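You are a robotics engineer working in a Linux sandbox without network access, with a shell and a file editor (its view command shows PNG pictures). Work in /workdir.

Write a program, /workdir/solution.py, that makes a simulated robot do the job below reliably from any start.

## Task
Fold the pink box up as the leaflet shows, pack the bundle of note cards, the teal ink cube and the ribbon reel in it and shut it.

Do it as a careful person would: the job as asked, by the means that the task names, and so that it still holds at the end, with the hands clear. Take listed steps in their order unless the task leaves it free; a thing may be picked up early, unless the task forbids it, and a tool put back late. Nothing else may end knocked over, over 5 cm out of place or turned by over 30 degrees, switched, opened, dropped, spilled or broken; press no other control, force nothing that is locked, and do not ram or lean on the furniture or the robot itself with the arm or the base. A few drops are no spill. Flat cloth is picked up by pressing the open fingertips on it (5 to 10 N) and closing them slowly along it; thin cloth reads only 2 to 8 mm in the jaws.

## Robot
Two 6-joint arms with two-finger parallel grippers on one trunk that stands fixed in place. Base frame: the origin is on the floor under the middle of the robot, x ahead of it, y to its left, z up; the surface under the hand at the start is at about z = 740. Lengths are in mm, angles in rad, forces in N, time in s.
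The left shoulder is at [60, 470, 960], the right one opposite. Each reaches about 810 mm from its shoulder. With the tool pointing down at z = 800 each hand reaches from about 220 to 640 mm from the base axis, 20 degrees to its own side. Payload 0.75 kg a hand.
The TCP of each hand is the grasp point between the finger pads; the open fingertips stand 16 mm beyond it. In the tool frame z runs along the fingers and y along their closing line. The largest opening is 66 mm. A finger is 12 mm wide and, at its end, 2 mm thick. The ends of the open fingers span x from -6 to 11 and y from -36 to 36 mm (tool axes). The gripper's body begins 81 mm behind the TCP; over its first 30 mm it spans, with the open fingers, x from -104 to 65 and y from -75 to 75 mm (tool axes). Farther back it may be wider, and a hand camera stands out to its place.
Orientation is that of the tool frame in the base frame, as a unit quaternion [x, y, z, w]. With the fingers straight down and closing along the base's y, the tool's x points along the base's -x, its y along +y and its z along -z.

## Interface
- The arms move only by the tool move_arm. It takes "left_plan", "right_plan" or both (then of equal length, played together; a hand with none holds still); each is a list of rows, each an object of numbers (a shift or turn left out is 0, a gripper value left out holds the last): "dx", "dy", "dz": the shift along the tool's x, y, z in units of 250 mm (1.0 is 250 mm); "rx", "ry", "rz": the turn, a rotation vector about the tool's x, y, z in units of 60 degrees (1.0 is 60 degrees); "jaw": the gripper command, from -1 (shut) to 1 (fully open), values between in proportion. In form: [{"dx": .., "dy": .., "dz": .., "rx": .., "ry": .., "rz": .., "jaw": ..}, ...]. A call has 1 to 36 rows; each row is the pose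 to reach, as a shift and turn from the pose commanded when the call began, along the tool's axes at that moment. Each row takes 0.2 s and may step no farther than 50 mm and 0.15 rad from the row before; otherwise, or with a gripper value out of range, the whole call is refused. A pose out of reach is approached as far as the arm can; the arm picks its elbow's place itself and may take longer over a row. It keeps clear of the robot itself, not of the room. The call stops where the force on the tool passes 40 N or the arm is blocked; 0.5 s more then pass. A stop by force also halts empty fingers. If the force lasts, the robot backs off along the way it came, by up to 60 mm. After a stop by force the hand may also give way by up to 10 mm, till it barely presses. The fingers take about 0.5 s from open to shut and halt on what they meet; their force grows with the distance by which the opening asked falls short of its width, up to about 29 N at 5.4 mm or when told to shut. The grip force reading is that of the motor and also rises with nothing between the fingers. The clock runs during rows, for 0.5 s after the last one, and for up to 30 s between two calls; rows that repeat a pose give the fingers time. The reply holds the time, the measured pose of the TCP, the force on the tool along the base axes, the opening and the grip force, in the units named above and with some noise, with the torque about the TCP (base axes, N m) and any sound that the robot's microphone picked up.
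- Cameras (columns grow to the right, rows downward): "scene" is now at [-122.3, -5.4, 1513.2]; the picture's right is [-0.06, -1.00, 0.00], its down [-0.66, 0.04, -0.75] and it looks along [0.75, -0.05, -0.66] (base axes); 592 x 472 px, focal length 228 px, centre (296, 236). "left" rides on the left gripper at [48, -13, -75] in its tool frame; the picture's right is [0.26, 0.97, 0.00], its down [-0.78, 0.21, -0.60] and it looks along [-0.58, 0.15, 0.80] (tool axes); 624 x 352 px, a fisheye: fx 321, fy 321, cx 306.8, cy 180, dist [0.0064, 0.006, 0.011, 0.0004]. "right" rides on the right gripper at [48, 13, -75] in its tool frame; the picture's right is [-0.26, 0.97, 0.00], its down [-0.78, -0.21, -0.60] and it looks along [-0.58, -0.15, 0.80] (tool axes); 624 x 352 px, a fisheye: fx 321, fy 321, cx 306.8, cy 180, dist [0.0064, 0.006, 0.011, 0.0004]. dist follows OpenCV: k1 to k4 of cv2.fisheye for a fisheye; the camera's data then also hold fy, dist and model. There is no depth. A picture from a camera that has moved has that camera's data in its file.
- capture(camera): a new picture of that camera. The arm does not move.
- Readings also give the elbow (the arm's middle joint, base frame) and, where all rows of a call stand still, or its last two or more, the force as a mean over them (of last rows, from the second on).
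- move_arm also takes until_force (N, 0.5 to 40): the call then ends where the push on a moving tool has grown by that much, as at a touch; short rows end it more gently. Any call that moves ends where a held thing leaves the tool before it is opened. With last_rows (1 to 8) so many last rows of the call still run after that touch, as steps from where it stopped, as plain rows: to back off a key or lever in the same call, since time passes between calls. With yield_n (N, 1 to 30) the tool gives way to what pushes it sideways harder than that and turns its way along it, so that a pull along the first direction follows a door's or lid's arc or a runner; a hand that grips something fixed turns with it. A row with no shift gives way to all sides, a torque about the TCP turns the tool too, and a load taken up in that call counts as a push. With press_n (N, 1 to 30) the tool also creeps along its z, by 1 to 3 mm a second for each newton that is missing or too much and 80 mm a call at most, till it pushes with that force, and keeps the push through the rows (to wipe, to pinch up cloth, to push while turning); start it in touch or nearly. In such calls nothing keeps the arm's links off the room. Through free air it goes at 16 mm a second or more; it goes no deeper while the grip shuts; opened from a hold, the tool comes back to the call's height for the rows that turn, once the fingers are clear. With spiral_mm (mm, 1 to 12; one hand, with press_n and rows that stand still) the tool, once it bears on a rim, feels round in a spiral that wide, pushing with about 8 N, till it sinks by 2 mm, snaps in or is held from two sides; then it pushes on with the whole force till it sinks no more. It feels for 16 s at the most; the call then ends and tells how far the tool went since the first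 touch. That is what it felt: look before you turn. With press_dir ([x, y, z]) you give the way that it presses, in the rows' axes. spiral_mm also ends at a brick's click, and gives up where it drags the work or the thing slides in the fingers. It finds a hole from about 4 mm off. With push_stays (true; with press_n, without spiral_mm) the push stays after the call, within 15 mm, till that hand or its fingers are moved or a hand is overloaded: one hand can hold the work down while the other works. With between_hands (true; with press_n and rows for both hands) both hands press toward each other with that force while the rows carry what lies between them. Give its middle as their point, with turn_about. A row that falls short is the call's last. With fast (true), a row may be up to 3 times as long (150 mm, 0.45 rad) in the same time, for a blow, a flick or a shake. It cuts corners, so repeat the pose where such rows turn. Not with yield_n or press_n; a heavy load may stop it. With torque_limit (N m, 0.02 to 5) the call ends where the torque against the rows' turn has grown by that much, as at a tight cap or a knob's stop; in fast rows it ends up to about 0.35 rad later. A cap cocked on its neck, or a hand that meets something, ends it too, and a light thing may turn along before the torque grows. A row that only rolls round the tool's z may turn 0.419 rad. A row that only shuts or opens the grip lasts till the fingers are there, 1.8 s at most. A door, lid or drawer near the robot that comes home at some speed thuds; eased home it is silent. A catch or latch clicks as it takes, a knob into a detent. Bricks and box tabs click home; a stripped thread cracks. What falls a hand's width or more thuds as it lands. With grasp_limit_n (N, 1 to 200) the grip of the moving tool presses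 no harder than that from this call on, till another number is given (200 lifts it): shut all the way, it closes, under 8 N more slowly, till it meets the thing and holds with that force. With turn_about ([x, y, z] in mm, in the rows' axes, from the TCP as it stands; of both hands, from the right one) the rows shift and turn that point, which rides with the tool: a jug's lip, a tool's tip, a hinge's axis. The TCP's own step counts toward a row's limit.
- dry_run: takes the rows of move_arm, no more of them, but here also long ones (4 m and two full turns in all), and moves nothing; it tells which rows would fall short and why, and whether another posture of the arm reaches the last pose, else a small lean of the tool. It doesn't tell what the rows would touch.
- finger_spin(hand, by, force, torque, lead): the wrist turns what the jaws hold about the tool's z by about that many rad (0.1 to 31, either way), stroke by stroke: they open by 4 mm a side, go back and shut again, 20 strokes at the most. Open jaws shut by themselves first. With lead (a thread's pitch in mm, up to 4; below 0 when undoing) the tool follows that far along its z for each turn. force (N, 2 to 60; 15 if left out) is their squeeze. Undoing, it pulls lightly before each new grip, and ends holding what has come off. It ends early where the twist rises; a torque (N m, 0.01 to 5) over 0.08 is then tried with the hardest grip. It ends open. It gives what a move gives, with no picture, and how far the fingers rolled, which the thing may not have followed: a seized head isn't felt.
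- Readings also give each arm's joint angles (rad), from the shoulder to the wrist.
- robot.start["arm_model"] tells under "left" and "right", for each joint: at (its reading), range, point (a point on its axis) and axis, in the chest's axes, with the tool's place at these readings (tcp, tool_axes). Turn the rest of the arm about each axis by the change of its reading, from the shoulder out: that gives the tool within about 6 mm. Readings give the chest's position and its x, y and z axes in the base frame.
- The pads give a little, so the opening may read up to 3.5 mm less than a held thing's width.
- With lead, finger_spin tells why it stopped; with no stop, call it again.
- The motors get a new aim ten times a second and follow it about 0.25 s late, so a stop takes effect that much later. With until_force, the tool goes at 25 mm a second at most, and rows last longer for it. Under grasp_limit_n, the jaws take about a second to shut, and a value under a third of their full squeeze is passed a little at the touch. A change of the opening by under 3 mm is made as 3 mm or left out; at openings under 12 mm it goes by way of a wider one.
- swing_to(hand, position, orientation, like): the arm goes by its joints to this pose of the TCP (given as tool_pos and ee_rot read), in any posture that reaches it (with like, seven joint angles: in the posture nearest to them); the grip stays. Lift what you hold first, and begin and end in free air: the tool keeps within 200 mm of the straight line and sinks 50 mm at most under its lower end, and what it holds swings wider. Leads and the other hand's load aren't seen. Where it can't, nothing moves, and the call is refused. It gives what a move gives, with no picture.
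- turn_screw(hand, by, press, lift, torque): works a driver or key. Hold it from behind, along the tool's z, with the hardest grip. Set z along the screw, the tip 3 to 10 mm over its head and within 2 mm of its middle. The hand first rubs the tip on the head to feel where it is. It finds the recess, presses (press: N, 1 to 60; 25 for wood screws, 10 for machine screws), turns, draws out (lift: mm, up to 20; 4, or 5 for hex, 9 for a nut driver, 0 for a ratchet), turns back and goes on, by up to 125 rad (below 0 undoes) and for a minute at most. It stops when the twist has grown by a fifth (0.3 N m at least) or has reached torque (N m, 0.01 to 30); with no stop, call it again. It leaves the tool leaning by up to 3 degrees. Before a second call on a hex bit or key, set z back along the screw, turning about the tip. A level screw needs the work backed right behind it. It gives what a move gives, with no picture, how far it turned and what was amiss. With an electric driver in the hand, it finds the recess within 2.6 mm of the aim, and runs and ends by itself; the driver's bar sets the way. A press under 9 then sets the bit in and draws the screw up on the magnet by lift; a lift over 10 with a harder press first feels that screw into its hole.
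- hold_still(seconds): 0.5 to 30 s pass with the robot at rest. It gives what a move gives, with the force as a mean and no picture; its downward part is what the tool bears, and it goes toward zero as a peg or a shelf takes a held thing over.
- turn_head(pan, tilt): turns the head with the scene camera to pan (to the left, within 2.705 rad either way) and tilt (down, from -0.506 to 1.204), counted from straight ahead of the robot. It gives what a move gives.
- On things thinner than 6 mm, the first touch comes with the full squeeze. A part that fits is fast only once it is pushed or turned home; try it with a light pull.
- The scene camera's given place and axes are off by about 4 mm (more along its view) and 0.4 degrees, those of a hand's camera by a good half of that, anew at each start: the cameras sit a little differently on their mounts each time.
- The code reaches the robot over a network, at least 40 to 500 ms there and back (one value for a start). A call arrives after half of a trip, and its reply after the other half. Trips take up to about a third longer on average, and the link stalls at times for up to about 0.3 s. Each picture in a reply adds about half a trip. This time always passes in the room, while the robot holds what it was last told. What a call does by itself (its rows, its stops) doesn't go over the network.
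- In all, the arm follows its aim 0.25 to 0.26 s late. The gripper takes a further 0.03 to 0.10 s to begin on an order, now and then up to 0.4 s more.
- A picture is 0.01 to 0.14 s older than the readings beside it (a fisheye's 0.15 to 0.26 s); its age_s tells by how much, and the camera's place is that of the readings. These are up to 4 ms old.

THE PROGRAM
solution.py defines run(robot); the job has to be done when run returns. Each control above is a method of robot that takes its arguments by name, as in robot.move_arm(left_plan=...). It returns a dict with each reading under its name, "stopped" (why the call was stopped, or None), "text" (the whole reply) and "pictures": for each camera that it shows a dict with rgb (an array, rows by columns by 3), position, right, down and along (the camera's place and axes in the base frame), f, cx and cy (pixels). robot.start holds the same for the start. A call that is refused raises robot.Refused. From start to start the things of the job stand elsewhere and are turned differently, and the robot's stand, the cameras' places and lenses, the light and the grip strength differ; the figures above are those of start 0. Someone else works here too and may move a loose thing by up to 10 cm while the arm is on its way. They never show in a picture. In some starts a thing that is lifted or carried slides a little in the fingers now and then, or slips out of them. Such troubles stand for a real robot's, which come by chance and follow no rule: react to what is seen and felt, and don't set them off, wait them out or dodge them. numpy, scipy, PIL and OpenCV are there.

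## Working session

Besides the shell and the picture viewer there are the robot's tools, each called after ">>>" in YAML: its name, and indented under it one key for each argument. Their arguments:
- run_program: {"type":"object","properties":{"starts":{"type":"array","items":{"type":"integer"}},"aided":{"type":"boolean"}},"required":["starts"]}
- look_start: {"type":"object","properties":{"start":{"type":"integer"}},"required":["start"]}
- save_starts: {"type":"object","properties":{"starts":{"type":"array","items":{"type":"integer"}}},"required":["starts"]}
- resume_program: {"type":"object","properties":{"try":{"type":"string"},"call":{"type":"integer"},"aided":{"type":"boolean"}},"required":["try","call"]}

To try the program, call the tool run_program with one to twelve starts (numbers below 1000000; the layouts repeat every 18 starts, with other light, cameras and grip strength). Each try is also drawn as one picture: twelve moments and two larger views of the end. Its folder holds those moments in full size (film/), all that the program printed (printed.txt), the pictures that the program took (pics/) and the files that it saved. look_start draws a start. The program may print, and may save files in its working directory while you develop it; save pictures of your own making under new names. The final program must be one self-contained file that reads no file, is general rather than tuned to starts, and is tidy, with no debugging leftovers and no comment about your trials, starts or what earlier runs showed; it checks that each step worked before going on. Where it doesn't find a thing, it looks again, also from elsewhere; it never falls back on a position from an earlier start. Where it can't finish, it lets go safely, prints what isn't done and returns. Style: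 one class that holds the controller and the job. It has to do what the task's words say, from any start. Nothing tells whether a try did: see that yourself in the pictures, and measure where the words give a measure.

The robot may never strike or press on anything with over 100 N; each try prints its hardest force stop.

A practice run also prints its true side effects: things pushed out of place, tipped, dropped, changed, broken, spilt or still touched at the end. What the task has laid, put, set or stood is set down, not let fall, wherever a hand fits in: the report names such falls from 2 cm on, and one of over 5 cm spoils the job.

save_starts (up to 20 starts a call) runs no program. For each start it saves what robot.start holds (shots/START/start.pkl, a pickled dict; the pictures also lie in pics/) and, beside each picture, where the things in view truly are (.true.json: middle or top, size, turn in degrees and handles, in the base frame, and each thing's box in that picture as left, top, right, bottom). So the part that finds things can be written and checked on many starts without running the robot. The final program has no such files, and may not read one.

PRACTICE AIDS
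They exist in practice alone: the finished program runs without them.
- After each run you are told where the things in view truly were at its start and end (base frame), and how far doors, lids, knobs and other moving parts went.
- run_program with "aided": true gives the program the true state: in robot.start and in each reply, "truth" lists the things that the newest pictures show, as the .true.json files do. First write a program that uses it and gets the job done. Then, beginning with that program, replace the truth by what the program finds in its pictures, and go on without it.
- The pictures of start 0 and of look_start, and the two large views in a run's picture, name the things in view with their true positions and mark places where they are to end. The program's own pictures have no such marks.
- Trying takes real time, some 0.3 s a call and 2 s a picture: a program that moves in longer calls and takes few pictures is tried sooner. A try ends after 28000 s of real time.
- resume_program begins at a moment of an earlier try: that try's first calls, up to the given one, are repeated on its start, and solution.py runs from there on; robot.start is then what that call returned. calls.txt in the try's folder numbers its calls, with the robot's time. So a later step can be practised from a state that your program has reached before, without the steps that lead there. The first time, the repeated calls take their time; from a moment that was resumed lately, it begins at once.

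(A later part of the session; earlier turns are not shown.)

```bash
cd /workdir; ls; ls dev; cat solution.py; cat dev/core.py
```

```text
dev
pics
runs
shots
solution.py
start0
__pycache__
aid.py
body.py
bundle.py
core.py
fake.py
fk.py
flat.py
ident.py
ident0.py
ident2.py
jerr.py
job.py
lay.py
lib.py
mont.py
play.py
rect.py
rig.py
seek.py
steps.py
t1.py
t_cal.py
t_fing.py
top.py
v
import sys; sys.path.insert(0,'/workdir/dev')
from aid import *
L,R=HANDS
def run(robot):
    g=Aided(robot); g.load('040_start5','cal')
    g.hold(L,-25,35,tool(-27,20,150))
    g.lift(R,(145,10),(-1,0),tool(24,-8,-103))
    g.side(1,R,-40,10)
    g.park(L)
    g.hold(R,30,25,tool(22,-20,-60))
    g.lift(L,(-145,60),(1,0),tool(-32,12,-105))
    g.side(-1,L,68,-32); g.park(L); g.park(R); g.mark('sides')
    g.hold(L,0,115,tool(-28,10,90))
    g.ear(1,-1); g.ear(-1,-1)
    g.hold(L,-50,150,tool(-25,20,140)); g.ear(1,1)
    g.park(R); g.hold(L,70,180,tool(-30,0,90))
    g.ear(-1,1); g.park(L); g.park(R); g.mark('ears')
    g.snap('scene')
import cv2
import numpy as np
from scipy.spatial.transform import Rotation as Rot

LEFT, RIGHT = HANDS = ('left', 'right')
TABLE = 740.0
CARD = 3.0
OPEN = 66.0
FREE = (0, 0, 0)

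# Arm: moving joints, and how far each one trails its command (rad).
JOINTS = [0, 1, 3, 4, 5, 6]
SAG = np.array([0, -3.3, -1.5, -7, -4, 0]) / 1e3            # per N m of weight
PLAY = np.array([2.8, 9.5, 4.5, 3.1, 3.2, 3.8]) / 1e3       # by friction
LOAD_PLAY = np.array([0, 1.65, 1.1, 0, 0, 0]) / 1e3         # more friction per N m
GIVE = np.array([6, 3.8, 3, 28, 8, 28]) / 1e3               # per N m of push

# The blank lying flat: u across, v towards the front wall, origin amid the floor.
# Each panel: parent, hinge axis ('u' or 'v' is constant along it), hinge place, outline.
def both(half):
    return half + [(-u, v) for u, v in half[::-1]]


PANELS = {
    'floor': (None, 'v', 0, both([(91.5, 81.6), (91.5, -81.6)])),
    'front': ('floor', 'v', 81.6, both([(93, 134.8), (93, 81.6)])),
    'rim': ('front', 'v', 134.8, both([(90, 141.4), (90, 134.8)])),
    'inner': ('rim', 'v', 141.4, both([(33, 194), (35, 197), (66, 197), (68, 194), (85.5, 194), (89, 141.4)])),
    'back': ('floor', 'v', -81.6, both([(90, -81.6), (90, -134.8)])),
    'lid': ('back', 'v', -134.8, both([(87.5, -134.8), (87.5, -288.5)])),
    'flap': ('lid', 'v', -288.5, both([(82, -288.5), (71, -333)])),
}
for su in (1, -1):
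    PANELS['side', su] = ('floor', 'u', su * 91.5, [(su * u, v) for u, v in both([(0, 0)])[:0] + [
        (91.5, 79.5), (145, 79.5), (145, -79.5), (91.5, -79.5)]])
    PANELS['wing', su] = ('lid', 'u', su * 87.3, [(su * u, v) for u, v in [
        (87.3, -143), (98, -147), (108, -155), (120, -170), (132, -191), (132, -265), (87.3, -281)]])
    for sv in (1, -1):
        PANELS['ear', su, sv] = (('side', su), 'v', sv * 78.2, [(su * u, sv * v) for u, v in [
            (94.5, 78.2), (94.5, 139.5), (133, 139.5), (143, 118), (143, 78.2)]])

# Layout of the estimated quantities: box pose, joint offsets, camera mounts.
BOX = slice(0, 3)
OFFSET = {LEFT: slice(3, 9), RIGHT: slice(15, 21)}
MOUNT = {LEFT: slice(9, 15), RIGHT: slice(21, 27), 'scene': slice(27, 33)}
ARM_SPREAD = [.02, .02, .03, .05, .04, .05] + [2.5, 2.5, 2.5] + [.004] * 3
SPREAD = np.array([30, 30, .15] + ARM_SPREAD * 2 + [4, 4, 5] + [.007] * 3)
SHAKE = np.array([.4] * 3 + [.002] * 3)


class Trouble(Exception):
    """A step did not go as it should."""


def turn(axis, degrees):
    return Rot.from_euler(axis, degrees, degrees=True).as_matrix()


def spin(vector):
    return cv2.Rodrigues(np.asarray(vector, float))[0]


def log(rotation):
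    return Rot.from_matrix(rotation).as_rotvec()


def tool(to_v=0, to_u=0, roll=0):
    """Fingers down, rolled about the upright, the tips then leant towards +v and +u."""
    return turn('x', to_v) @ turn('y', -to_u) @ turn('z', roll) @ np.diag([-1., 1, -1])


def cos_sin(degrees):
    return np.cos(np.radians(degrees)), np.sin(np.radians(degrees))


def project(cam, points):
    x, y, z = ((np.asarray(points, float) - cam['position']) @ cam['axes']).T
    if cam.get('model') != 'fisheye':
        return np.stack([cam['cx'] + cam['f'] * x / z, cam['cy'] + cam['f'] * y / z], -1)
    radius = np.hypot(x, y) + 1e-9
    angle = np.minimum(np.arctan2(radius, z), 1.6)
    scale = angle * np.polyval([*cam['dist'][::-1], 1], angle ** 2) / radius
    return np.stack([cam['cx'] + cam['f'] * x * scale, cam['cy'] + cam['fy'] * y * scale], -1)


def sample(image, pixels):
    x, y = np.moveaxis(pixels, -1, 0).astype(np.float32)
    return cv2.remap(image.astype(np.float32), x, y, cv2.INTER_LINEAR)


def along_outline(outline, spacing=5):
    """Points on a closed outline, with the outward normal at each."""
    corners = np.array(outline, float)
    sides = np.roll(corners, -1, 0) - corners
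    sense = np.sign(np.sum(corners[:, 0] * sides[:, 1] - corners[:, 1] * sides[:, 0]))
    points, normals = [], []
    for corner, side in zip(corners, sides):
        length = np.linalg.norm(side)
        count = max(1, int(length / spacing))
        points += [corner + side * k / count for k in range(count)]
        normals += [sense * np.array([side[1], -side[0]]) / length * (k > 0) for k in range(count)]
    return np.pad(points, ((0, 0), (0, 1))), np.pad(normals, ((0, 0), (0, 1)))


OUTLINES = {name: along_outline(panel[3]) for name, panel in PANELS.items()}


def fold(angles):
    """Rotation and shift that take each panel from the flat blank to its place in the box frame."""
    frames = {None: (np.eye(3), np.array([0, 0, CARD / 2]))}
    for name, (parent, across, place, _) in PANELS.items():
        angle = np.radians(angles.get(name, 0)) * np.sign(place)
        hinge, axis = ((place, 0, 0), (0, -angle, 0)) if across == 'u' else ((0, place, 0), (angle, 0, 0))
        rotation, shift = frames[parent]
        own = rotation @ spin(axis)
        frames[name] = (own, shift + (rotation - own) @ hinge)
    return frames


class Packer:
    def __init__(self, robot):
        self.robot = robot
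        self.reading = robot.start
        self.arm = {}
        for hand in HANDS:
            model = robot.start['arm_model'][hand]
            chest = np.array(robot.start['chest position'])
            arm = {key: np.array(model[key])[JOINTS] for key in ('at', 'range', 'point', 'axis')}
            arm['axis'] /= np.linalg.norm(arm['axis'], axis=1, keepdims=True)
            arm['point'] += chest
            arm['tcp'] = model['tcp'] + chest
            arm['tool'] = Rot.from_matrix(np.array(model['tool_axes']).T).as_matrix()
            self.arm[hand] = arm
        self.state = np.zeros(len(SPREAD))
        self.cover = np.diag(SPREAD ** 2)
        self.angles = {}
        self.command = {hand: (self.read_pose(hand)[0] + (0, 0, 2.5), tool()) for hand in HANDS}
        self.gap = {hand: OPEN for hand in HANDS}
        self.finger = {hand: 0 for hand in HANDS}
        self.squeeze = {hand: 0 for hand in HANDS}
        self.push = {hand: np.zeros(3) for hand in HANDS}
        self.lead = {hand: np.zeros((2, 6)) for hand in HANDS}
        self.aim = {hand: self.joints(hand) for hand in HANDS}

    # ------------------------------------------------------------------ kinematics

    def chain(self, hand, q):
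        """Place and axes of the tool, and a point and the direction of each joint's axis."""
        arm = self.arm[hand]
        rotation, shift, points, axes = np.eye(3), np.zeros(3), [], []
        for point, axis, angle in zip(arm['point'], arm['axis'], q - arm['at']):
            points.append(rotation @ point + shift)
            axes.append(rotation @ axis)
            step = spin(axes[-1] * angle)
            rotation, shift = step @ rotation, step @ (shift - points[-1]) + points[-1]
        return rotation @ arm['tcp'] + shift, rotation @ arm['tool'], np.array(points), np.array(axes)

    def solve(self, hand, place, rotation, q):
        """Joint angles near q for a pose of the tool, or None where it is out of reach."""
        for _ in range(60):
            now, axes_now, points, axes = self.chain(hand, q)
            error = np.r_[place - now, 200 * log(rotation @ axes_now.T)]
            if np.linalg.norm(error) < .05:
                break
            slope = np.vstack([np.cross(axes, now - points).T, 200 * axes.T])
            step = np.linalg.solve(slope.T @ slope + 25 * np.eye(6), slope.T @ error)
            q = np.clip(q + step * min(1, .3 / np.abs(step).max()), *self.arm[hand]['range'].T)
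        return q if np.linalg.norm(error) < 1 else None

    def read_pose(self, hand):
        return np.array(self.reading[hand + '_tool_pos']), Rot.from_quat(self.reading[hand + '_ee_rot']).as_matrix()

    def joints(self, hand):
        """The joint angles that the motors read."""
        q = np.array(self.reading[hand + '_joint angles'])[JOINTS]
        exact = self.solve(hand, *self.read_pose(hand), q)
        return q if exact is None else exact

    def box_frame(self, state=None):
        x, y, yaw = (self.state if state is None else state)[BOX]
        return np.array([x, y, TABLE]), spin((0, 0, yaw))

    def tip_offset(self, hand, gap):
        """The working point: between the fingertips, or the inner edge of one of them."""
        return np.array([3, self.finger[hand] * max(gap, 0) / 2, 16])

    def tip_pose(self, hand, q, gap, state=None):
        """Working point and axes of the tool in the box frame, for motor angles q."""
        state = self.state if state is None else state
        place, rotation = self.chain(hand, q + state[OFFSET[hand]])[:2]
        origin, box = self.box_frame(state)
        return (place + rotation @ self.tip_offset(hand, gap) - origin) @ box, box.T @ rotation

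    def tip(self, hand):
        return self.tip_pose(hand, self.joints(hand), self.reading[hand + '_finger_gap'])[0]

    def motor_angles(self, hand, tip, rotation, gap, near):
        origin, box = self.box_frame()
        place = origin + box @ (tip - rotation @ self.tip_offset(hand, gap))
        offset = self.state[OFFSET[hand]]
        q = self.solve(hand, place, box @ rotation, near + offset)
        return None if q is None else q - offset

    def overdrive(self, hand, q, going, tip_push):
        """The pose to command so that the soft joints get to q and give the push asked."""
        place, _, points, axes = self.chain(hand, q)
        masses = ((.8, (points[1] + points[2]) / 2, 1), (.5, (points[2] + points[4]) / 2, 2),
                  (.9, .6 * points[4] + .4 * place, 5))

        def torque(point, force):
            return (np.cross(point - points, force) * axes).sum(1) / 1e3

        weight = sum(torque(point, (0, 0, -9.81 * mass)) * (np.arange(6) <= last) for mass, point, last in masses)
        work = torque(place, self.box_frame()[1] @ tip_push)
        back, forth = self.lead[hand]
        return self.chain(hand, q + GIVE * work + SAG * weight + going * (PLAY + LOAD_PLAY * np.abs(weight - work))
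                          + back + (forth - back) * (going + 1) / 2)[:2]

    # ------------------------------------------------------------------ motion

    def move(self, step=20, dwell=1, **routes):
        """Runs routes of (tip, axes, gap, push) in the box frame; what is None or left out stays."""
        stations = {hand: [] for hand in routes}
        last = {hand: (*self.tip_pose(hand, self.aim[hand], self.gap[hand]), self.gap[hand], self.push[hand])
                for hand in routes}
        for legs in zip(*routes.values()):
            ends = {hand: [old if new is None else np.array(new, float)
                           for old, new in zip(last[hand], [*leg, None, None, None])]
                    for hand, leg in zip(routes, legs)}
            count = int(np.ceil(max(max(np.linalg.norm(end[0] - last[hand][0]) / step,
                                        np.linalg.norm(log(last[hand][1].T @ end[1])) / .11,
                                        np.linalg.norm(end[3] - last[hand][3]) / 4, 1)
                                    for hand, end in ends.items())))
            for hand, (tip, axes, gap, push) in ends.items():
                tip0, axes0, gap0, push0 = last[hand]
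                stations[hand] += [(tip0 + (tip - tip0) * t, axes0 @ spin(log(axes0.T @ axes) * t),
                                    gap0 + (gap - gap0) * t, push0 + (push - push0) * t)
                                   for t in np.arange(1, count + 1) / count]
            last = ends
        plans, aims, going = {}, {}, {}
        for hand, route in stations.items():
            plans[hand], going[hand] = [], np.zeros(6)
            q = self.aim[hand] if self.push[hand].any() else self.joints(hand)
            for tip, axes, gap, push in route + route[-1:] * dwell:
                before, q = q, self.motor_angles(hand, tip, axes, gap, q)
                if q is None:
                    raise Trouble(f'the {hand} hand cannot reach {tip.round()}')
                going[hand] = np.clip(going[hand] + (q - before) / .002, -1, 1)
                plans[hand].append((*self.overdrive(hand, q, going[hand], push), gap))
            plans[hand].append((*self.overdrive(hand, q, going[hand] * push.any(), push), gap))
            aims[hand] = q
        for hand in routes:
            self.aim[hand], self.gap[hand], self.push[hand] = aims[hand], last[hand][2], last[hand][3]
        self.play(plans)
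        for hand in routes:
            if not self.push[hand].any():
                lag = np.clip(aims[hand] - self.joints(hand), -.01, .01) * (np.abs(going[hand]) > .9)
                self.lead[hand] += lag * np.array([.3 - .15 * going[hand], .3 + .15 * going[hand]])

    def play(self, plans):
        """Sends commanded poses as rows, splitting steps that would be too long."""
        rows = {hand: [(*self.command[hand], self.gap[hand])] for hand in plans}
        for poses in zip(*plans.values()):
            steps = [(rows[hand][-1], place - rows[hand][-1][0], log(rows[hand][-1][1].T @ axes), gap)
                     for hand, (place, axes, gap) in zip(plans, poses)]
            count = 1 + int(max(max(np.linalg.norm(shift) / 48, np.linalg.norm(twist) / .145)
                                for _, shift, twist, _ in steps))
            for hand, (row, shift, twist, gap) in zip(plans, steps):
                rows[hand] += [(row[0] + shift * t, row[1] @ spin(twist * t), gap)
                               for t in np.arange(1, count + 1) / count]
        for first in range(1, len(rows[hand]), 36):
            call = {}
            for hand in plans:
                place0, axes0 = self.command[hand]
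                part = rows[hand][first:first + 36]
                call[hand + '_plan'] = [dict(zip(('dx', 'dy', 'dz', 'rx', 'ry', 'rz', 'jaw'), np.r_[
                    (place - place0) @ axes0 / 250, log(axes0.T @ axes) / np.radians(60),
                    -1 if self.squeeze[hand] else np.clip(2 * gap / OPEN - 1, -1, 1)].tolist())) for place, axes, gap in part]
                self.command[hand] = part[-1][:2]
            self.reading = self.robot.move_arm(**call, grasp_limit_n=max(self.squeeze[hand] for hand in plans) or 200)
            if self.reading['stopped'] or 'out of reach' in self.reading['text']:
                for hand in HANDS if self.reading['stopped'] else plans:
                    self.command[hand], self.aim[hand] = self.read_pose(hand), self.joints(hand)
                    self.push[hand], self.lead[hand] = np.zeros(3), np.zeros((2, 6))
                raise Trouble(self.reading['stopped'] or 'a pose was out of reach')

    def go(self, hand, *legs, **how):
        self.move(**{hand: legs}, **how)

    def wait(self, seconds):
        self.reading = self.robot.hold_still(seconds=seconds)

    def posture(self, hand, tip, axes, gap=OPEN):
        """Motor angles for a pose with the wrist unflipped and room to spare, or None."""
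        for roll in (0, -2, 2):
            q = self.motor_angles(hand, np.array(tip, float), axes, gap, np.array([self.aim[hand][0], .6, 1, 0, 1.5, roll]))
            if q is not None and q[1] < 1.17 and q[2] > .25 and abs(q[3]) < 1.5 and q[4] > 0:
                return q
        return None

    def rise(self, hand, height):
        u, v, z = self.tip(hand)
        self.go(hand, ((u, v, z), None, None, FREE), ((u, v, max(z, height)),))

    def travel(self, hand, tip, axes, gap=None, over=80):
        """Goes to a pose through the free air, turning the wrist the way that its range allows."""
        if self.tip(hand)[2] < over - 5:
            self.rise(hand, over)
        gap = self.gap[hand] if gap is None else gap
        above = (*tip[:2], max(tip[2], over))
        start, end = self.joints(hand), self.posture(hand, above, axes, gap)
        if end is None:
            raise Trouble(f'the {hand} hand cannot reach {np.round(tip)}')
        legs = []
        for t in np.linspace(0, 1, 2 + int(np.abs(end - start).max() / .1))[1:]:
            point, turned = self.tip_pose(hand, start + (end - start) * t, gap)
            legs.append(((*point[:2], max(point[2], over)), turned, gap))
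        self.go(hand, *legs, (tip, axes), step=35, dwell=2)

    def clearance(self, hand, q, state=None):
        """Height of the lowest corner of the fingertips over the table."""
        gap = self.reading[hand + '_finger_gap']
        tip, axes = self.tip_pose(hand, q, gap, state)
        middle = tip - axes[:, 1] * self.finger[hand] * gap / 2
        return middle[2] - 5 * abs(axes[2, 0]) - (gap / 2 + 1.7) * abs(axes[2, 1])

    def land(self, hand, u, v, height=0, force=5):
        """Feels down for a surface of known height and refines the arm's model; returns the tip's height."""
        self.go(hand, ((u, v, height + 10), None, None, FREE))
        aim = height + self.tip(hand)[2] - self.clearance(hand, self.joints(hand)) - 2
        for _ in range(8):
            self.go(hand, ((u, v, aim), None, None, (0, 0, -force)), step=3)
            if self.tip(hand)[2] > aim + 1:
                break
            aim = self.tip(hand)[2] - 3
        else:
            raise Trouble(f'the {hand} hand felt no surface')
        q = self.joints(hand)
        miss = self.clearance(hand, q) - height
        self.info = round(miss, 1)
        slope = np.array([self.clearance(hand, q, self.state + d) - height - miss
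                          for d in np.diag(SPREAD / 100)]) / (SPREAD / 100)
        doubt = slope @ self.cover @ slope + .7 ** 2
        if miss ** 2 < 16 * doubt:
            gain = self.cover @ slope / doubt
            self.state, self.cover = self.state - gain * miss, self.cover - np.outer(gain, slope @ self.cover)
        return self.tip(hand)[2]

    # ------------------------------------------------------------------ sight

    def picture(self, name):
        """A new picture with its camera and colour classes."""
        return self.prepare(name, self.robot.capture(camera=name)['pictures'][name])

    def prepare(self, name, shot):
        cam = dict(shot, name=name, position=np.array(shot['position']),
                   axes=np.array([shot[key] for key in ('right', 'down', 'along')]).T)
        if name in HANDS:
            cam['q'] = self.joints(name)
        red, green, blue = cv2.split(cv2.GaussianBlur(shot['rgb'].astype(np.float32), (0, 0), .7))
        light = red + green + blue + 1
        cam['rose'] = red + blue - 2 * green
        dark = (light < .4 * np.percentile(light, 80)).astype(np.uint8)
        bulk = cv2.morphologyEx(dark, cv2.MORPH_OPEN, np.ones((7, 7), np.uint8))
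        cam['clear'] = cv2.dilate(bulk, np.ones((7, 7), np.uint8)) == 0
        cam['pink'] = (cam['rose'] > .07 * light) & (dark == 0)
        return cam

    def true_camera(self, cam, state, shake=np.zeros(6)):
        """The camera where the estimated joint offsets and mount put it, in the box frame."""
        name = cam['name']
        mount = state[MOUNT[name]] + shake
        position, axes, frame = cam['position'], cam['axes'], cam['axes']
        if name in HANDS:
            read, read_axes = self.chain(name, cam['q'])[:2]
            place, frame = self.chain(name, cam['q'] + state[OFFSET[name]])[:2]
            position, axes = place + frame @ read_axes.T @ (position - read), frame @ read_axes.T @ axes
        origin, box = self.box_frame(state)
        return dict(cam, position=(position + frame @ mount[:3] - origin) @ box, axes=box.T @ axes @ spin(mount[3:]))

    @staticmethod
    def faces(cam, angles):
        """For each panel the outline that faces the camera, its outward normals and the outline behind."""
        result = {}
        for name, (rotation, shift) in fold(angles).items():
            if name:
                points, normals = OUTLINES[name]
                points = points @ rotation.T + shift
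                half = rotation[:, 2] * CARD / 2 * np.sign((cam['position'] - points[0]) @ rotation[:, 2])
                result[name] = (points + half, normals @ rotation.T, points - half)
        return result

    def draw(self, cam, angles):
        """Where the picture should show the pink faces of the card."""
        mask = np.zeros(cam['pink'].shape, np.uint8)
        for face, _, _ in self.faces(cam, angles).values():
            cv2.fillPoly(mask, [np.round(project(cam, face) * 8).astype(np.int32)], 1, shift=3)
        return mask

    def fit(self, cam, loose=(), reach=(25, 15, 10, 6, 4, 4)):
        """Matches the card's outline to a picture; updates the estimate and the angles of the loose panels."""
        size = len(self.state)
        prior = np.r_[self.state, np.zeros(6), [self.angles.get(name, 0) for name in loose]]
        spread = np.r_[SHAKE, [15] * len(loose)]
        known = np.diag(np.r_[np.zeros(size), spread ** -2.])
        known[:size, :size] = np.linalg.inv(self.cover)
        nudges = np.diag(np.r_[SPREAD, spread] / 100)

        def view(x):
            return (self.true_camera(cam, x[:size], x[size:size + 6]),
                    {**self.angles, **dict(zip(loose, x[size + 6:]))})

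        def outline(x, outward=0):
            eye, angles = view(x)
            return project(eye, np.vstack([face + outward * out for face, out, _ in self.faces(eye, angles).values()]))

        x = prior
        for radius in reach:
            pixels = outline(x)
            outward = outline(x, 1) - pixels
            across = (np.roll(pixels, -1, 0) - pixels) @ [[0, 1], [-1, 0]]
            across *= (np.sign((across * outward).sum(1)) / (np.linalg.norm(across, axis=1) + 1e-9))[:, None]
            beside = pixels[:, None] + across[:, None] * np.array([[-3.], [3]])
            drawn = sample(self.draw(*view(x)), beside)
            due = (drawn[:, 0] > .9) & (drawn[:, 1] < .1) & (sample(cam['clear'], beside).min(1) > .9)
            steps = np.arange(-radius - 3, radius + 3.1, .5)
            lines = pixels[:, None] + across[:, None] * steps[:, None]
            rose, pink, clear = (sample(cam[key], lines) for key in ('rose', 'pink', 'clear'))
            drop = (rose[:, 4:-8] - rose[:, 8:-4]).clip(0)
            score = drop * (pink[:, :-12] > .9) * (pink[:, 12:] < .1) * (clear[:, 12:] > .9)
            weight = drop ** 2 * (np.abs(np.arange(score.shape[1]) - score.argmax(1)[:, None]) <= 3)
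            found = pixels + across * (weight @ steps[6:-6] / (weight.sum(1) + 1e-9))[:, None]
            seen = due & (score.max(1) > 15)
            slope = np.array([((outline(x + d) - pixels) * across).sum(1)[seen] / d.sum() for d in nudges]).T
            for _ in range(4):
                miss = ((outline(x) - found) * across).sum(1)[seen]
                trust = .5 / (1 + (miss / (radius / 6)) ** 2)
                total = known + slope.T @ (slope * trust[:, None])
                x = x - np.linalg.solve(total, slope.T @ (trust * miss) + known @ (x - prior))
        matched = int((np.abs(miss) < 1.5).sum())
        self.info = (matched, int(due.sum()), round(float(np.sqrt((x - prior) @ known @ (x - prior))), 1))
        self.shown = (pixels, found, due, seen)
        if matched < 15 or matched < .6 * due.sum():
            return False
        self.state, self.cover, self.angles = x[:size], np.linalg.inv(total)[:size, :size], view(x)[1]
        return True
```

```bash
cd /workdir; cat dev/steps.py; cat dev/aid.py; cat dev/fk.py
```

```text
from core import *

VIEWS = {
    RIGHT: [((0, -200, 130), tool(0, 0, -90)), ((0, -280, 70), tool(-20, 0, 0)), ((60, -100, 70), tool(0, 0, 0)),
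            ((0, -150, 130), tool(0, 0, 90)), ((-90, 100, 70), tool(20, 0, 90)), ((60, 100, 90), tool(20, 0, -90))],
    LEFT: [((0, 150, 130), tool(-25, 8, -75)), ((-70, 240, 70), tool(8, 0, 0)), ((0, 160, 130), tool(-14, 5, 90)),
           ((-20, 30, 70), tool(-35, 14, 75)), ((-20, 70, 70), tool(-30, 12, 0))]}
PARK = {LEFT: ((-50, 330, 200), tool(0, 0, -60)), RIGHT: ((0, -300, 200), tool(0, 0, -60))}


def other(hand):
    return LEFT if hand == RIGHT else RIGHT


class Job(Packer):
    def park(self, hand):
        self.travel(hand, *PARK[hand], over=110)

    def calibrate(self):
        for hand in HANDS:
            self.park(hand)
        for hand in (RIGHT, LEFT):
            for view in VIEWS[hand]:
                self.travel(hand, *view, OPEN, over=60)
                self.look(hand)
            self.park(hand)

    def hold(self, hand, u, v, axes, force=17):
        self.finger[hand] = 0
        self.true()
        self.travel(hand, (u, v, 80), axes, 0)
        z = self.land(hand, u, v, CARD)
        self.go(hand, ((u, v, z), None, None, (0, 0, -force)))

    def drag(self, x, y, yaw):
        spots = {LEFT: np.array((0, 150, CARD)), RIGHT: np.array((0, -200, CARD))}
        self.move(left=[((0, 150, 110), tool(-25, 8, -75))], right=[((0, -200, 130), tool(0, 0, -90))], step=40, dwell=2)
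        for hand in HANDS:
            self.look(hand)
        for hand in HANDS:
            self.go(hand, (None, None, 0))
            spots[hand][2] = self.land(hand, *spots[hand][:2], CARD)
        origin, box = self.box_frame()
        routes = {}
        for hand, spot in spots.items():
            end = ((x, y, TABLE) + turn('z', yaw) @ spot - origin) @ box
            way = (end - spot) / (np.linalg.norm(end - spot) + 2)
            routes[hand] = [(None, None, None, (0, 0, -7)), (end, None, None, 3 * way + (0, 0, -7))]
        self.move(**routes, step=8)
        self.state[BOX] = x, y, np.radians(yaw)
        for hand in HANDS:
            self.rise(hand, 110)
        self.true()

    def insist(self, hand, most=6):
        """Makes up for the distance by which the tip has stayed behind its aim."""
        aim = self.tip_pose(hand, self.aim[hand], self.gap[hand])[0]
        self.go(hand, (aim + np.clip(aim - self.tip(hand), -most, most),), step=3)

    def outer(self, hand, axes, way):
        """Makes the finger that lies towards way the working one."""
        self.finger[hand] = 1 if axes[:, 1] @ way > 0 else -1

    def lift(self, hand, edge, inward, axes, lever=53.5, stages=((42, 13), (62, 9))):
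        holder = other(hand)
        inward, up = np.array([*inward, 0.]), np.array([0, 0, 1.])
        self.outer(hand, axes, -inward)
        over = 80
        for top, force in stages:
            self.true()
            start = np.array([*edge, 0.])
            self.travel(hand, start - 12 * inward + 25 * up, axes, OPEN, over)
            over = 15
            start[2] = self.land(hand, *(start - 9 * inward)[:2], force=3)
            self.go(holder, (None, None, None, (4 - force) * inward - 22 * up))
            self.go(hand, (start + 2 * inward, None, None, 4 * inward - 2 * up), (None, None, None, force * inward - up), step=3)
            legs = []
            for a in np.linspace(0, top, 9)[1:]:
                c, s = cos_sin(a)
                push = np.interp(a, (40, 60), (force, 3))
                legs.append((start + (lever - (lever - 2 - a / 20) * c) * inward + lever * s * up, None, None, push * c * inward + up))
            self.go(hand, *legs, step=2)
            self.say('  up', hand, holder)
            self.wait(3)
            self.go(holder, (None, None, None, -17 * up))
            self.go(hand, (start - 12 * inward + self.tip(hand)[2] * up, None, None, FREE), step=6)
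            self.say('off')

    def side(self, su, hand, v, lean):
        self.true()
        axes = tool(lean, -su * 6, -90)
        self.outer(hand, axes, (su, 0, 0))
        rest = self.angles.get(('side', su), 30)
        self.travel(hand, (su * 152, v, max(4, 53.5 * cos_sin(rest)[1] - 14)), axes, OPEN)
        legs = []
        for a in [*range(int(rest), 131, 10), 136]:
            c, s = cos_sin(a)
            if a < 90:
                legs.append(((su * (91.5 + 53.5 * c + 1.5 * s), v, max(4, 53.5 * s - 14)), None, None, (-su * 3, 0, 0)))
            else:
                legs.append(((su * (91.5 + 41 * c + 1.5 * s), v, 1.5 + 41 * s - 1.5 * c), None, None, (-su * 5 * s, 0, 5 * c)))
        self.go(hand, *legs, step=6)
        self.insist(hand)
        self.wait(6)
        self.say('held', hand)
        self.go(hand, ((su * 70, v, 50), None, None, FREE), ((su * 100, v, 62),), ((su * 110, v, 85),))
        self.say('side')

    def ear(self, su, sv):
        self.true()
        self.finger[RIGHT] = 0
        roll0 = 90 * -su * sv

        def pose(side, swing, lean, height=24):
            rotation, shift = fold({('side', su): side, ('ear', su, sv): swing})['ear', su, sv]
            tip = rotation @ (su * (91.5 + height), sv * 116, 0) + shift
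            upright = turn('y', -su * (side - 90))
            return tip, upright @ turn('z', su * sv * swing) @ tool(lean, 0, roll0)

        side = self.angles.get(('side', su), 80)
        lean = 20 if sv > 0 else 0
        tip, axes = pose(side, 0, lean)
        axes = pose(87, 0, lean)[1]
        self.travel(RIGHT, tip + (su * 3, 0, 60), axes, 36)
        self.go(RIGHT, (tip + (su * 3, 0, 0),), (pose(87, 0, lean)[0], None, 4), step=10, dwell=2)
        self.say('grip', RIGHT)
        for group in ((15, 30, 45), (60, 75, 90), (105, 120, 135, 150)):
            self.go(RIGHT, *[pose(87, a, lean * max(0, 1 - a / 75)) for a in group])
            self.say('   ', RIGHT)
        self.wait(6)
        self.go(RIGHT, *[pose(87, a, 0) for a in (130, 110, 90)], (None, None, 24))
        self.rise(RIGHT, 90)
        self.say('ear')
import pickle,collections
from steps import *
import lib
np.set_printoptions(precision=1,suppress=True,linewidth=200)
SHORT=dict(ls=('side',1),rs=('side',-1),lfe=('ear',1,1),rfe=('ear',-1,1),lbe=('ear',1,-1),rbe=('ear',-1,-1),fw='front',wt='rim',iw='inner',bw='back',l='lid',lf='flap',llw=('wing',1),rlw=('wing',-1))
FAKE=[]
class Tap:
    def __init__(s,robot):
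        s.r=robot; s.start=dict(robot.start); s.n=0; s.ang={}; s.things={}; s.log=[]; s.Refused=robot.Refused; s.note(robot.start)
        if 'arm_model' not in s.start: s.start['arm_model']=pickle.load(open('/workdir/shots/0/start.pkl','rb'))['arm_model']
    def note(s,o):
        if 'truth' in o:
            T=lib.truth(o); s.things.update(T); s.ang.update({''.join(w[0] for w in k.split()):v['now'] for k,v in T.items() if 'now' in v})
    def __getattr__(s,name):
        def call(**k):
            o=getattr(s.r,name)(**k); s.n+=1; s.note(o)
            if name!='capture':
                for l in o['text'].split('\n'):
                    if not l.startswith(('left_','right_','chest','head','t:','right joints','left joints','stops so')): print('  !!',s.n,l[:150])
            return o
        return call
class Aided(Job):
    KEEP='state cover angles command gap finger push lead aim reading'.split()
    def __init__(s,robot):
        super().__init__(Tap(robot)); s.true()
    def true(s):
        b=s.robot.things.get('pink box')
        if b and not(FAKE and hasattr(s,'once')):
            s.once=1; s.state[BOX]=*b['centre'][:2],np.radians(b['yaw']%360-180); s.cover[BOX]=0; s.cover[:,BOX]=0; s.cover[BOX,BOX]=np.diag([.5,.5,.008])**2
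        s.angles={SHORT[k]:v for k,v in s.robot.ang.items() if k in SHORT}
    def look(s,h,*a,**k):
        if FAKE: return True
        cam=s.picture(h); s.true(); ok=s.fit(cam)
        if not ok: print('look',h,ok,s.info)
        return ok
    def land(s,h,u,v,height=0,force=5):
        if FAKE: s.go(h,((u,v,height+10),)); s.go(h,((u,v,height),None,None,(0,0,-force))); s.info=0; return height
        z=super().land(h,u,v,height,force); print(f'[land {h[0]} {s.info}]',end=' '); return z
    def say(s,tag,*hs):
        b=s.robot.things['pink box']; B=s.box_frame()[1]; I=lambda a:' '.join(f'{x:.0f}' for x in a)
        print(tag,*[f"| {h[0]} {I(s.tip(h))} e {I(s.tip(h)-s.tip_pose(h,s.aim[h],s.gap[h])[0])} F {I(s.reading[h+'_wrist_force']@B)} g{s.reading[h+'_finger_gap']:.1f}" for h in hs],'|',I(b['centre']),int(b['yaw']%360-180),f"t{b['tilt']}"*(b['tilt']>0),' '.join(f'{k}={v:.0f}' for k,v in s.robot.ang.items() if abs(v)>1.5))
    def mark(s,name):
        if FAKE and name in FAKE: return
        d={k:getattr(s,k) for k in s.KEEP}; d['reading']={k:v for k,v in s.reading.items() if k!='pictures'}
        pickle.dump((d,s.robot.n,s.robot.ang,s.robot.things),open(f'{"/tmp/" if FAKE else ""}mark_{name}.pkl','wb')); print('MARK',name,s.robot.n)
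    def load(s,run,name):
        d,s.robot.n,s.robot.ang,s.robot.things=pickle.load(open(f'/workdir/runs/{run}/mark_{name}.pkl','rb'))
        for k,v in d.items(): setattr(s,k,v)
        if FAKE:
            f=s.robot.r
            for h in HANDS: f.P[h]=s.command[h][0]; f.R[h]=Rot.from_matrix(s.command[h][1]); f.q[h]=s.aim[h]; f.g[h]=s.gap[h]
            f.start.pop('truth')
    def snap(s,*names):
        if not FAKE:
            for n in names: s.robot.capture(camera=n)
import sys,runpy,io,contextlib,traceback; sys.path.insert(0,'/workdir/dev')
from fake import Fake,H
import aid,body,core; aid.FAKE.append(1)
for a in (core.GIVE,core.SAG,core.PLAY,core.LOAD_PLAY): a[:]=0
class F(Fake):
    worst={}
    def row(s):
        C={h:body.cloud(h,s.K[h].chain(s.q[h]),s.g[h]) for h in H}; d=body.dist(C['left'],C['right'])
        st=[x for x in traceback.extract_stack() if 'solution' in x.filename or 'steps' in x.filename]; key=tuple(f'{x.name}:{x.lineno}' for x in st)
        if d[0]<LIM and d<s.worst.get(key,(99,)): s.worst[key]=d
        for h in H:
            z=C[h][0][:,2]-740; z[C[h][1]=='finger']=99; k=z.argmin()
            if z[k]<20 and z[k]<s.worst.get((h,),(99,))[0]: s.worst[(h,)]=(z[k],'low',str(C[h][1][k]))
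LIM=float(sys.argv[2]) if len(sys.argv)>2 else 25
f=F(int(sys.argv[1]))
with contextlib.redirect_stdout(io.StringIO()):
    try: runpy.run_path('/workdir/solution.py')['run'](f)
    except aid.Trouble as e: print([(x.name,x.lineno) for x in traceback.extract_tb(e.__traceback__) if 'solution' in x.filename or 'steps' in x.filename],e,file=sys.stderr)
for k,v in f.worst.items(): print(*k,round(v[0]),*v[1:])
print('fake done',f.calls,'calls',round(f.t),'s')
```

>>> resume_program:
  try: "040_start5"
  call: 42
  aided: true

```text
start 5: the program crashed; ended at 316 s after 72 calls; force stops 0; side effects: order box left back ear is still touched; picture: runs/046_start5/film.png
truly, at the start (base frame, mm): pink box middle [409.0, -114.0, 741.0], turned -176.0 degrees; bundle of note cards middle [460.0, 163.0, 757.0], turned -86.0 degrees; pink box inside top [409.0, -116.0, 743.0], turned -176.0 degrees; teal ink cube middle [369.0, 157.0, 757.0], turned -86.0 degrees; ribbon reel middle [293.0, 151.0, 757.0], turned -86.0 degrees; order board middle [383.0, 158.0, 744.0], turned -86.0 degrees; folded yellow t-shirt middle [381.0, 411.0, 792.0], turned -90.0 degrees; pink box inner wall middle [398.0, 53.0, 741.0], turned to -0.0 degrees (shut 90.0, open 0.0); folded yellow t-shirt middle [387.0, 405.0, 771.0], turned -89.0 degrees; pink box wall top middle [400.0, 23.0, 741.0], turned to -0.0 degrees (shut 90.0, open 0.0); pink box right side middle [291.0, -122.0, 741.0], turned to 0.0 degrees (shut 90.0, open 0.0); pink box right front ear middle [284.0, -15.0, 741.0], turned to -0.0 degrees (shut 90.0, open 0.0); folded yellow t-shirt middle [390.0, 409.0, 750.0], turned -91.0 degrees; pink box front wall middle [402.0, -6.0, 741.0], turned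 to -0.0 degrees (shut 90.0, open 0.0); pink box right back ear middle [298.0, -230.0, 741.0], turned to 0.0 degrees (shut 90.0, open 0.0); pink box left front ear middle [520.0, 1.0, 741.0], turned to -0.0 degrees (shut 90.0, open 0.0)
truly, at the end (base frame, mm): pink box middle [408.0, -176.0, 741.0], turned 178.0 degrees; bundle of note cards middle [460.0, 163.0, 757.0], turned -86.0 degrees; pink box inside top [407.0, -178.0, 743.0], turned 178.0 degrees; teal ink cube middle [369.0, 157.0, 757.0], turned -86.0 degrees; ribbon reel middle [293.0, 151.0, 757.0], turned -86.0 degrees; pink box left back ear middle [500.0, -287.0, 768.0], turned to -0.1 degrees (shut 90.0, open 0.0); pink box wall top middle [412.0, -38.0, 741.0], turned to 0.1 degrees (shut 90.0, open 0.0); pink box front wall middle [411.0, -68.0, 741.0], turned to -0.0 degrees (shut 90.0, open 0.0); pink box inner wall middle [412.0, -9.0, 742.0], turned to 0.1 degrees (shut 90.0, open 0.0); pink box right front ear middle [314.0, -66.0, 768.0], turned to -0.9 degrees (shut 90.0, open 0.0); pink box left front ear middle [507.0, -72.0, 768.0], turned to -1.0 degrees (shut 90.0, open 0.0); pink box back wall middle [404.0, -285.0, 742.0], turned to 0.0 degrees (shut 90.0, open 0.0); pink box left lid wing middle [509.0, -394.0, 742.0], turned to 0.1 degrees (shut 90.0, open 0.0); pink box left side middle [504.0, -179.0, 768.0], turned to 80.1 degrees (shut 90.0, open 0.0); pink box lid middle [401.0, -388.0, 742.0], turned to -0.0 degrees (shut 90.0, open 0.0); pink box right side middle [312.0, -174.0, 768.0], turned to 80.7 degrees (shut 90.0, open 0.0)
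truly, parts that move: pink box inner wall turns from 90 (shut) to 0 (open) degrees: -0 at the start, -0 to 0.2 on the way, 0.1 at the end; pink box wall top turns from 90 (shut) to 0 (open) degrees: -0 at the start, -0.1 to 0.1 on the way, 0.1 at the end; pink box right side turns from 90 (shut) to 0 (open) degrees: 0 at the start, 0 to 137.2 on the way, 80.7 at the end; pink box right front ear turns from 90 (shut) to 0 (open) degrees: -0 at the start, -5.4 to -0 on the way, -0.9 at the end; pink box front wall turns from 90 (shut) to 0 (open) degrees: -0 at the start, -0 to 0.1 on the way, -0 at the end; pink box right back ear turns from 90 (shut) to 0 (open) degrees: 0 at the start, -5.3 to 0.2 on the way, -0.9 at the end; pink box left front ear turns from 90 (shut) to 0 (open) degrees: -0 at the start, -3.9 to 0.1 on the way, -1 at the end; pink box lid flap turns from 90 (shut) to 0 (open) degrees: 0.1 at the start, 0 to 0.1 on the way, 0 at the end
[land l 0.5] [land r 1.8]   up | r 119 18 36 e -9 8 -3 F 18 9 -6 g66.0 | l -23 35 6 e 1 2 -0 F -9 4 17 g0.0 | 407 -177 741 0  ls=12
off | 408 -177 741 0  ls=12
[land r 1.0]   up | r 114 10 50 e 0 -0 -0 F 21 8 -8 g66.0 | l -25 34 6 e 2 3 -1 F -5 0 17 g0.0 | 408 -177 741 0  ls=66
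off | 408 -177 741 0  ls=36
held | r 62 -40 29 e -0 0 -0 F 2 -0 9 g66.0 | 406 -178 741 -1  lfe=-4 lbe=-4 ls=136
side | 406 -178 741 -1  ls=80
[land r -0.2] [land l 1.2]   up | l -106 65 46 e 22 5 7 F -3 3 -8 g65.6 | r 29 21 5 e -1 -3 -1 F 15 4 18 g0.0 | 407 -179 741 0  rs=12 ls=80
off | 407 -179 741 0  rs=12 ls=80
[land l 0.9]   up | l -117 59 50 e -2 -1 -1 F -9 12 -6 g66.0 | r 28 22 5 e -2 -2 -1 F 0 -1 17 g0.0 | 406 -179 741 -1  rs=66 ls=80
off | 406 -179 741 -1  rs=36 ls=80
held | l -64 67 29 e -5 -1 -3 F -15 12 5 g66.0 | 408 -179 741 -2  rs=137 rfe=-5 rbe=-5 ls=80
side | 408 -179 741 -2  rs=81 ls=80
MARK sides 106
[land l -1.2]   !! 114 stopped in row 10 (right hand): the held thing left the tool; the commanded pose is now the measured one
Traceback (most recent call last):
  File "solution.py", line 14, in run
    g.ear(1,-1); g.ear(-1,-1)
    ~~~~~^^^^^^
  File "/workdir/dev/steps.py", line 125, in ear
    self.go(RIGHT, (tip + (su * 3, 0, 0),), (pose(87, 0, lean)[0], None, 4), step=10, dwell=2)
    ~~~~~~~^^^^^^^^^^^^^^^^^^^^^^^^^^^^^^^^^^^^^^^^^^^^^^^^^^^^^^^^^^^^^^^^^^^^^^^^^^^^^^^^^^^
  File "/workdir/dev/core.py", line 288, in go
    self.move(**{hand: legs}, **how)
    ~~~~~~~~~^^^^^^^^^^^^^^^^^^^^^^^
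  File "/workdir/dev/core.py", line 254, in move
    self.play(plans)
    ~~~~~~~~~^^^^^^^
  File "/workdir/dev/core.py", line 285, in play
    raise Trouble(self.reading['stopped'] or 'a pose was out of reach')
core.Trouble: stopped in row 10 (right hand): the held thing left the tool; the commanded pose is now the measured one
```

View /workdir/runs/046_start5/film.png

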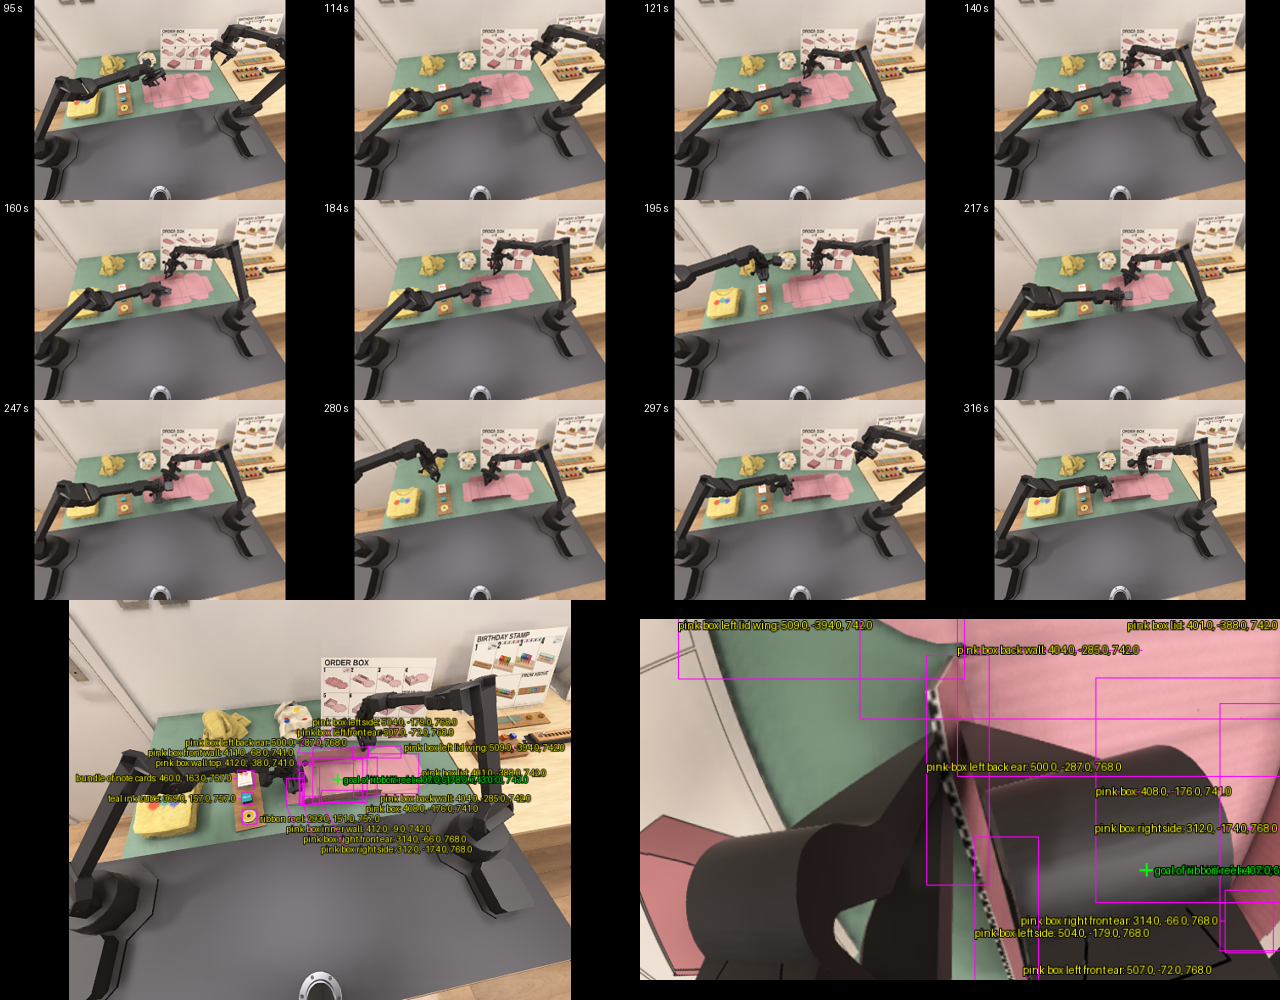

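```bash
cd /workdir; tail -12 runs/046_start5/calls.txt | cut -c1-300; ls runs/046_start5 runs/046_start5/film
```

```text
103 275.9 s move_arm
104 280.4 s move_arm
105 283.6 s move_arm
106 287.9 s move_arm
107 294.8 s move_arm
108 296.6 s move_arm
109 298.5 s move_arm
110 299.7 s move_arm
111 301.4 s move_arm
112 309.3 s move_arm
113 312.5 s move_arm
114 315.4 s move_arm
runs/046_start5:
calls.txt
film
film.png
mark_sides.pkl
printed.txt
solution.py

runs/046_start5/film:
00_95s.png
01_114s.png
02_121s.png
03_140s.png
04_160s.png
05_184s.png
06_195s.png
07_217s.png
08_247s.png
09_280s.png
10_297s.png
11_316s.png
```

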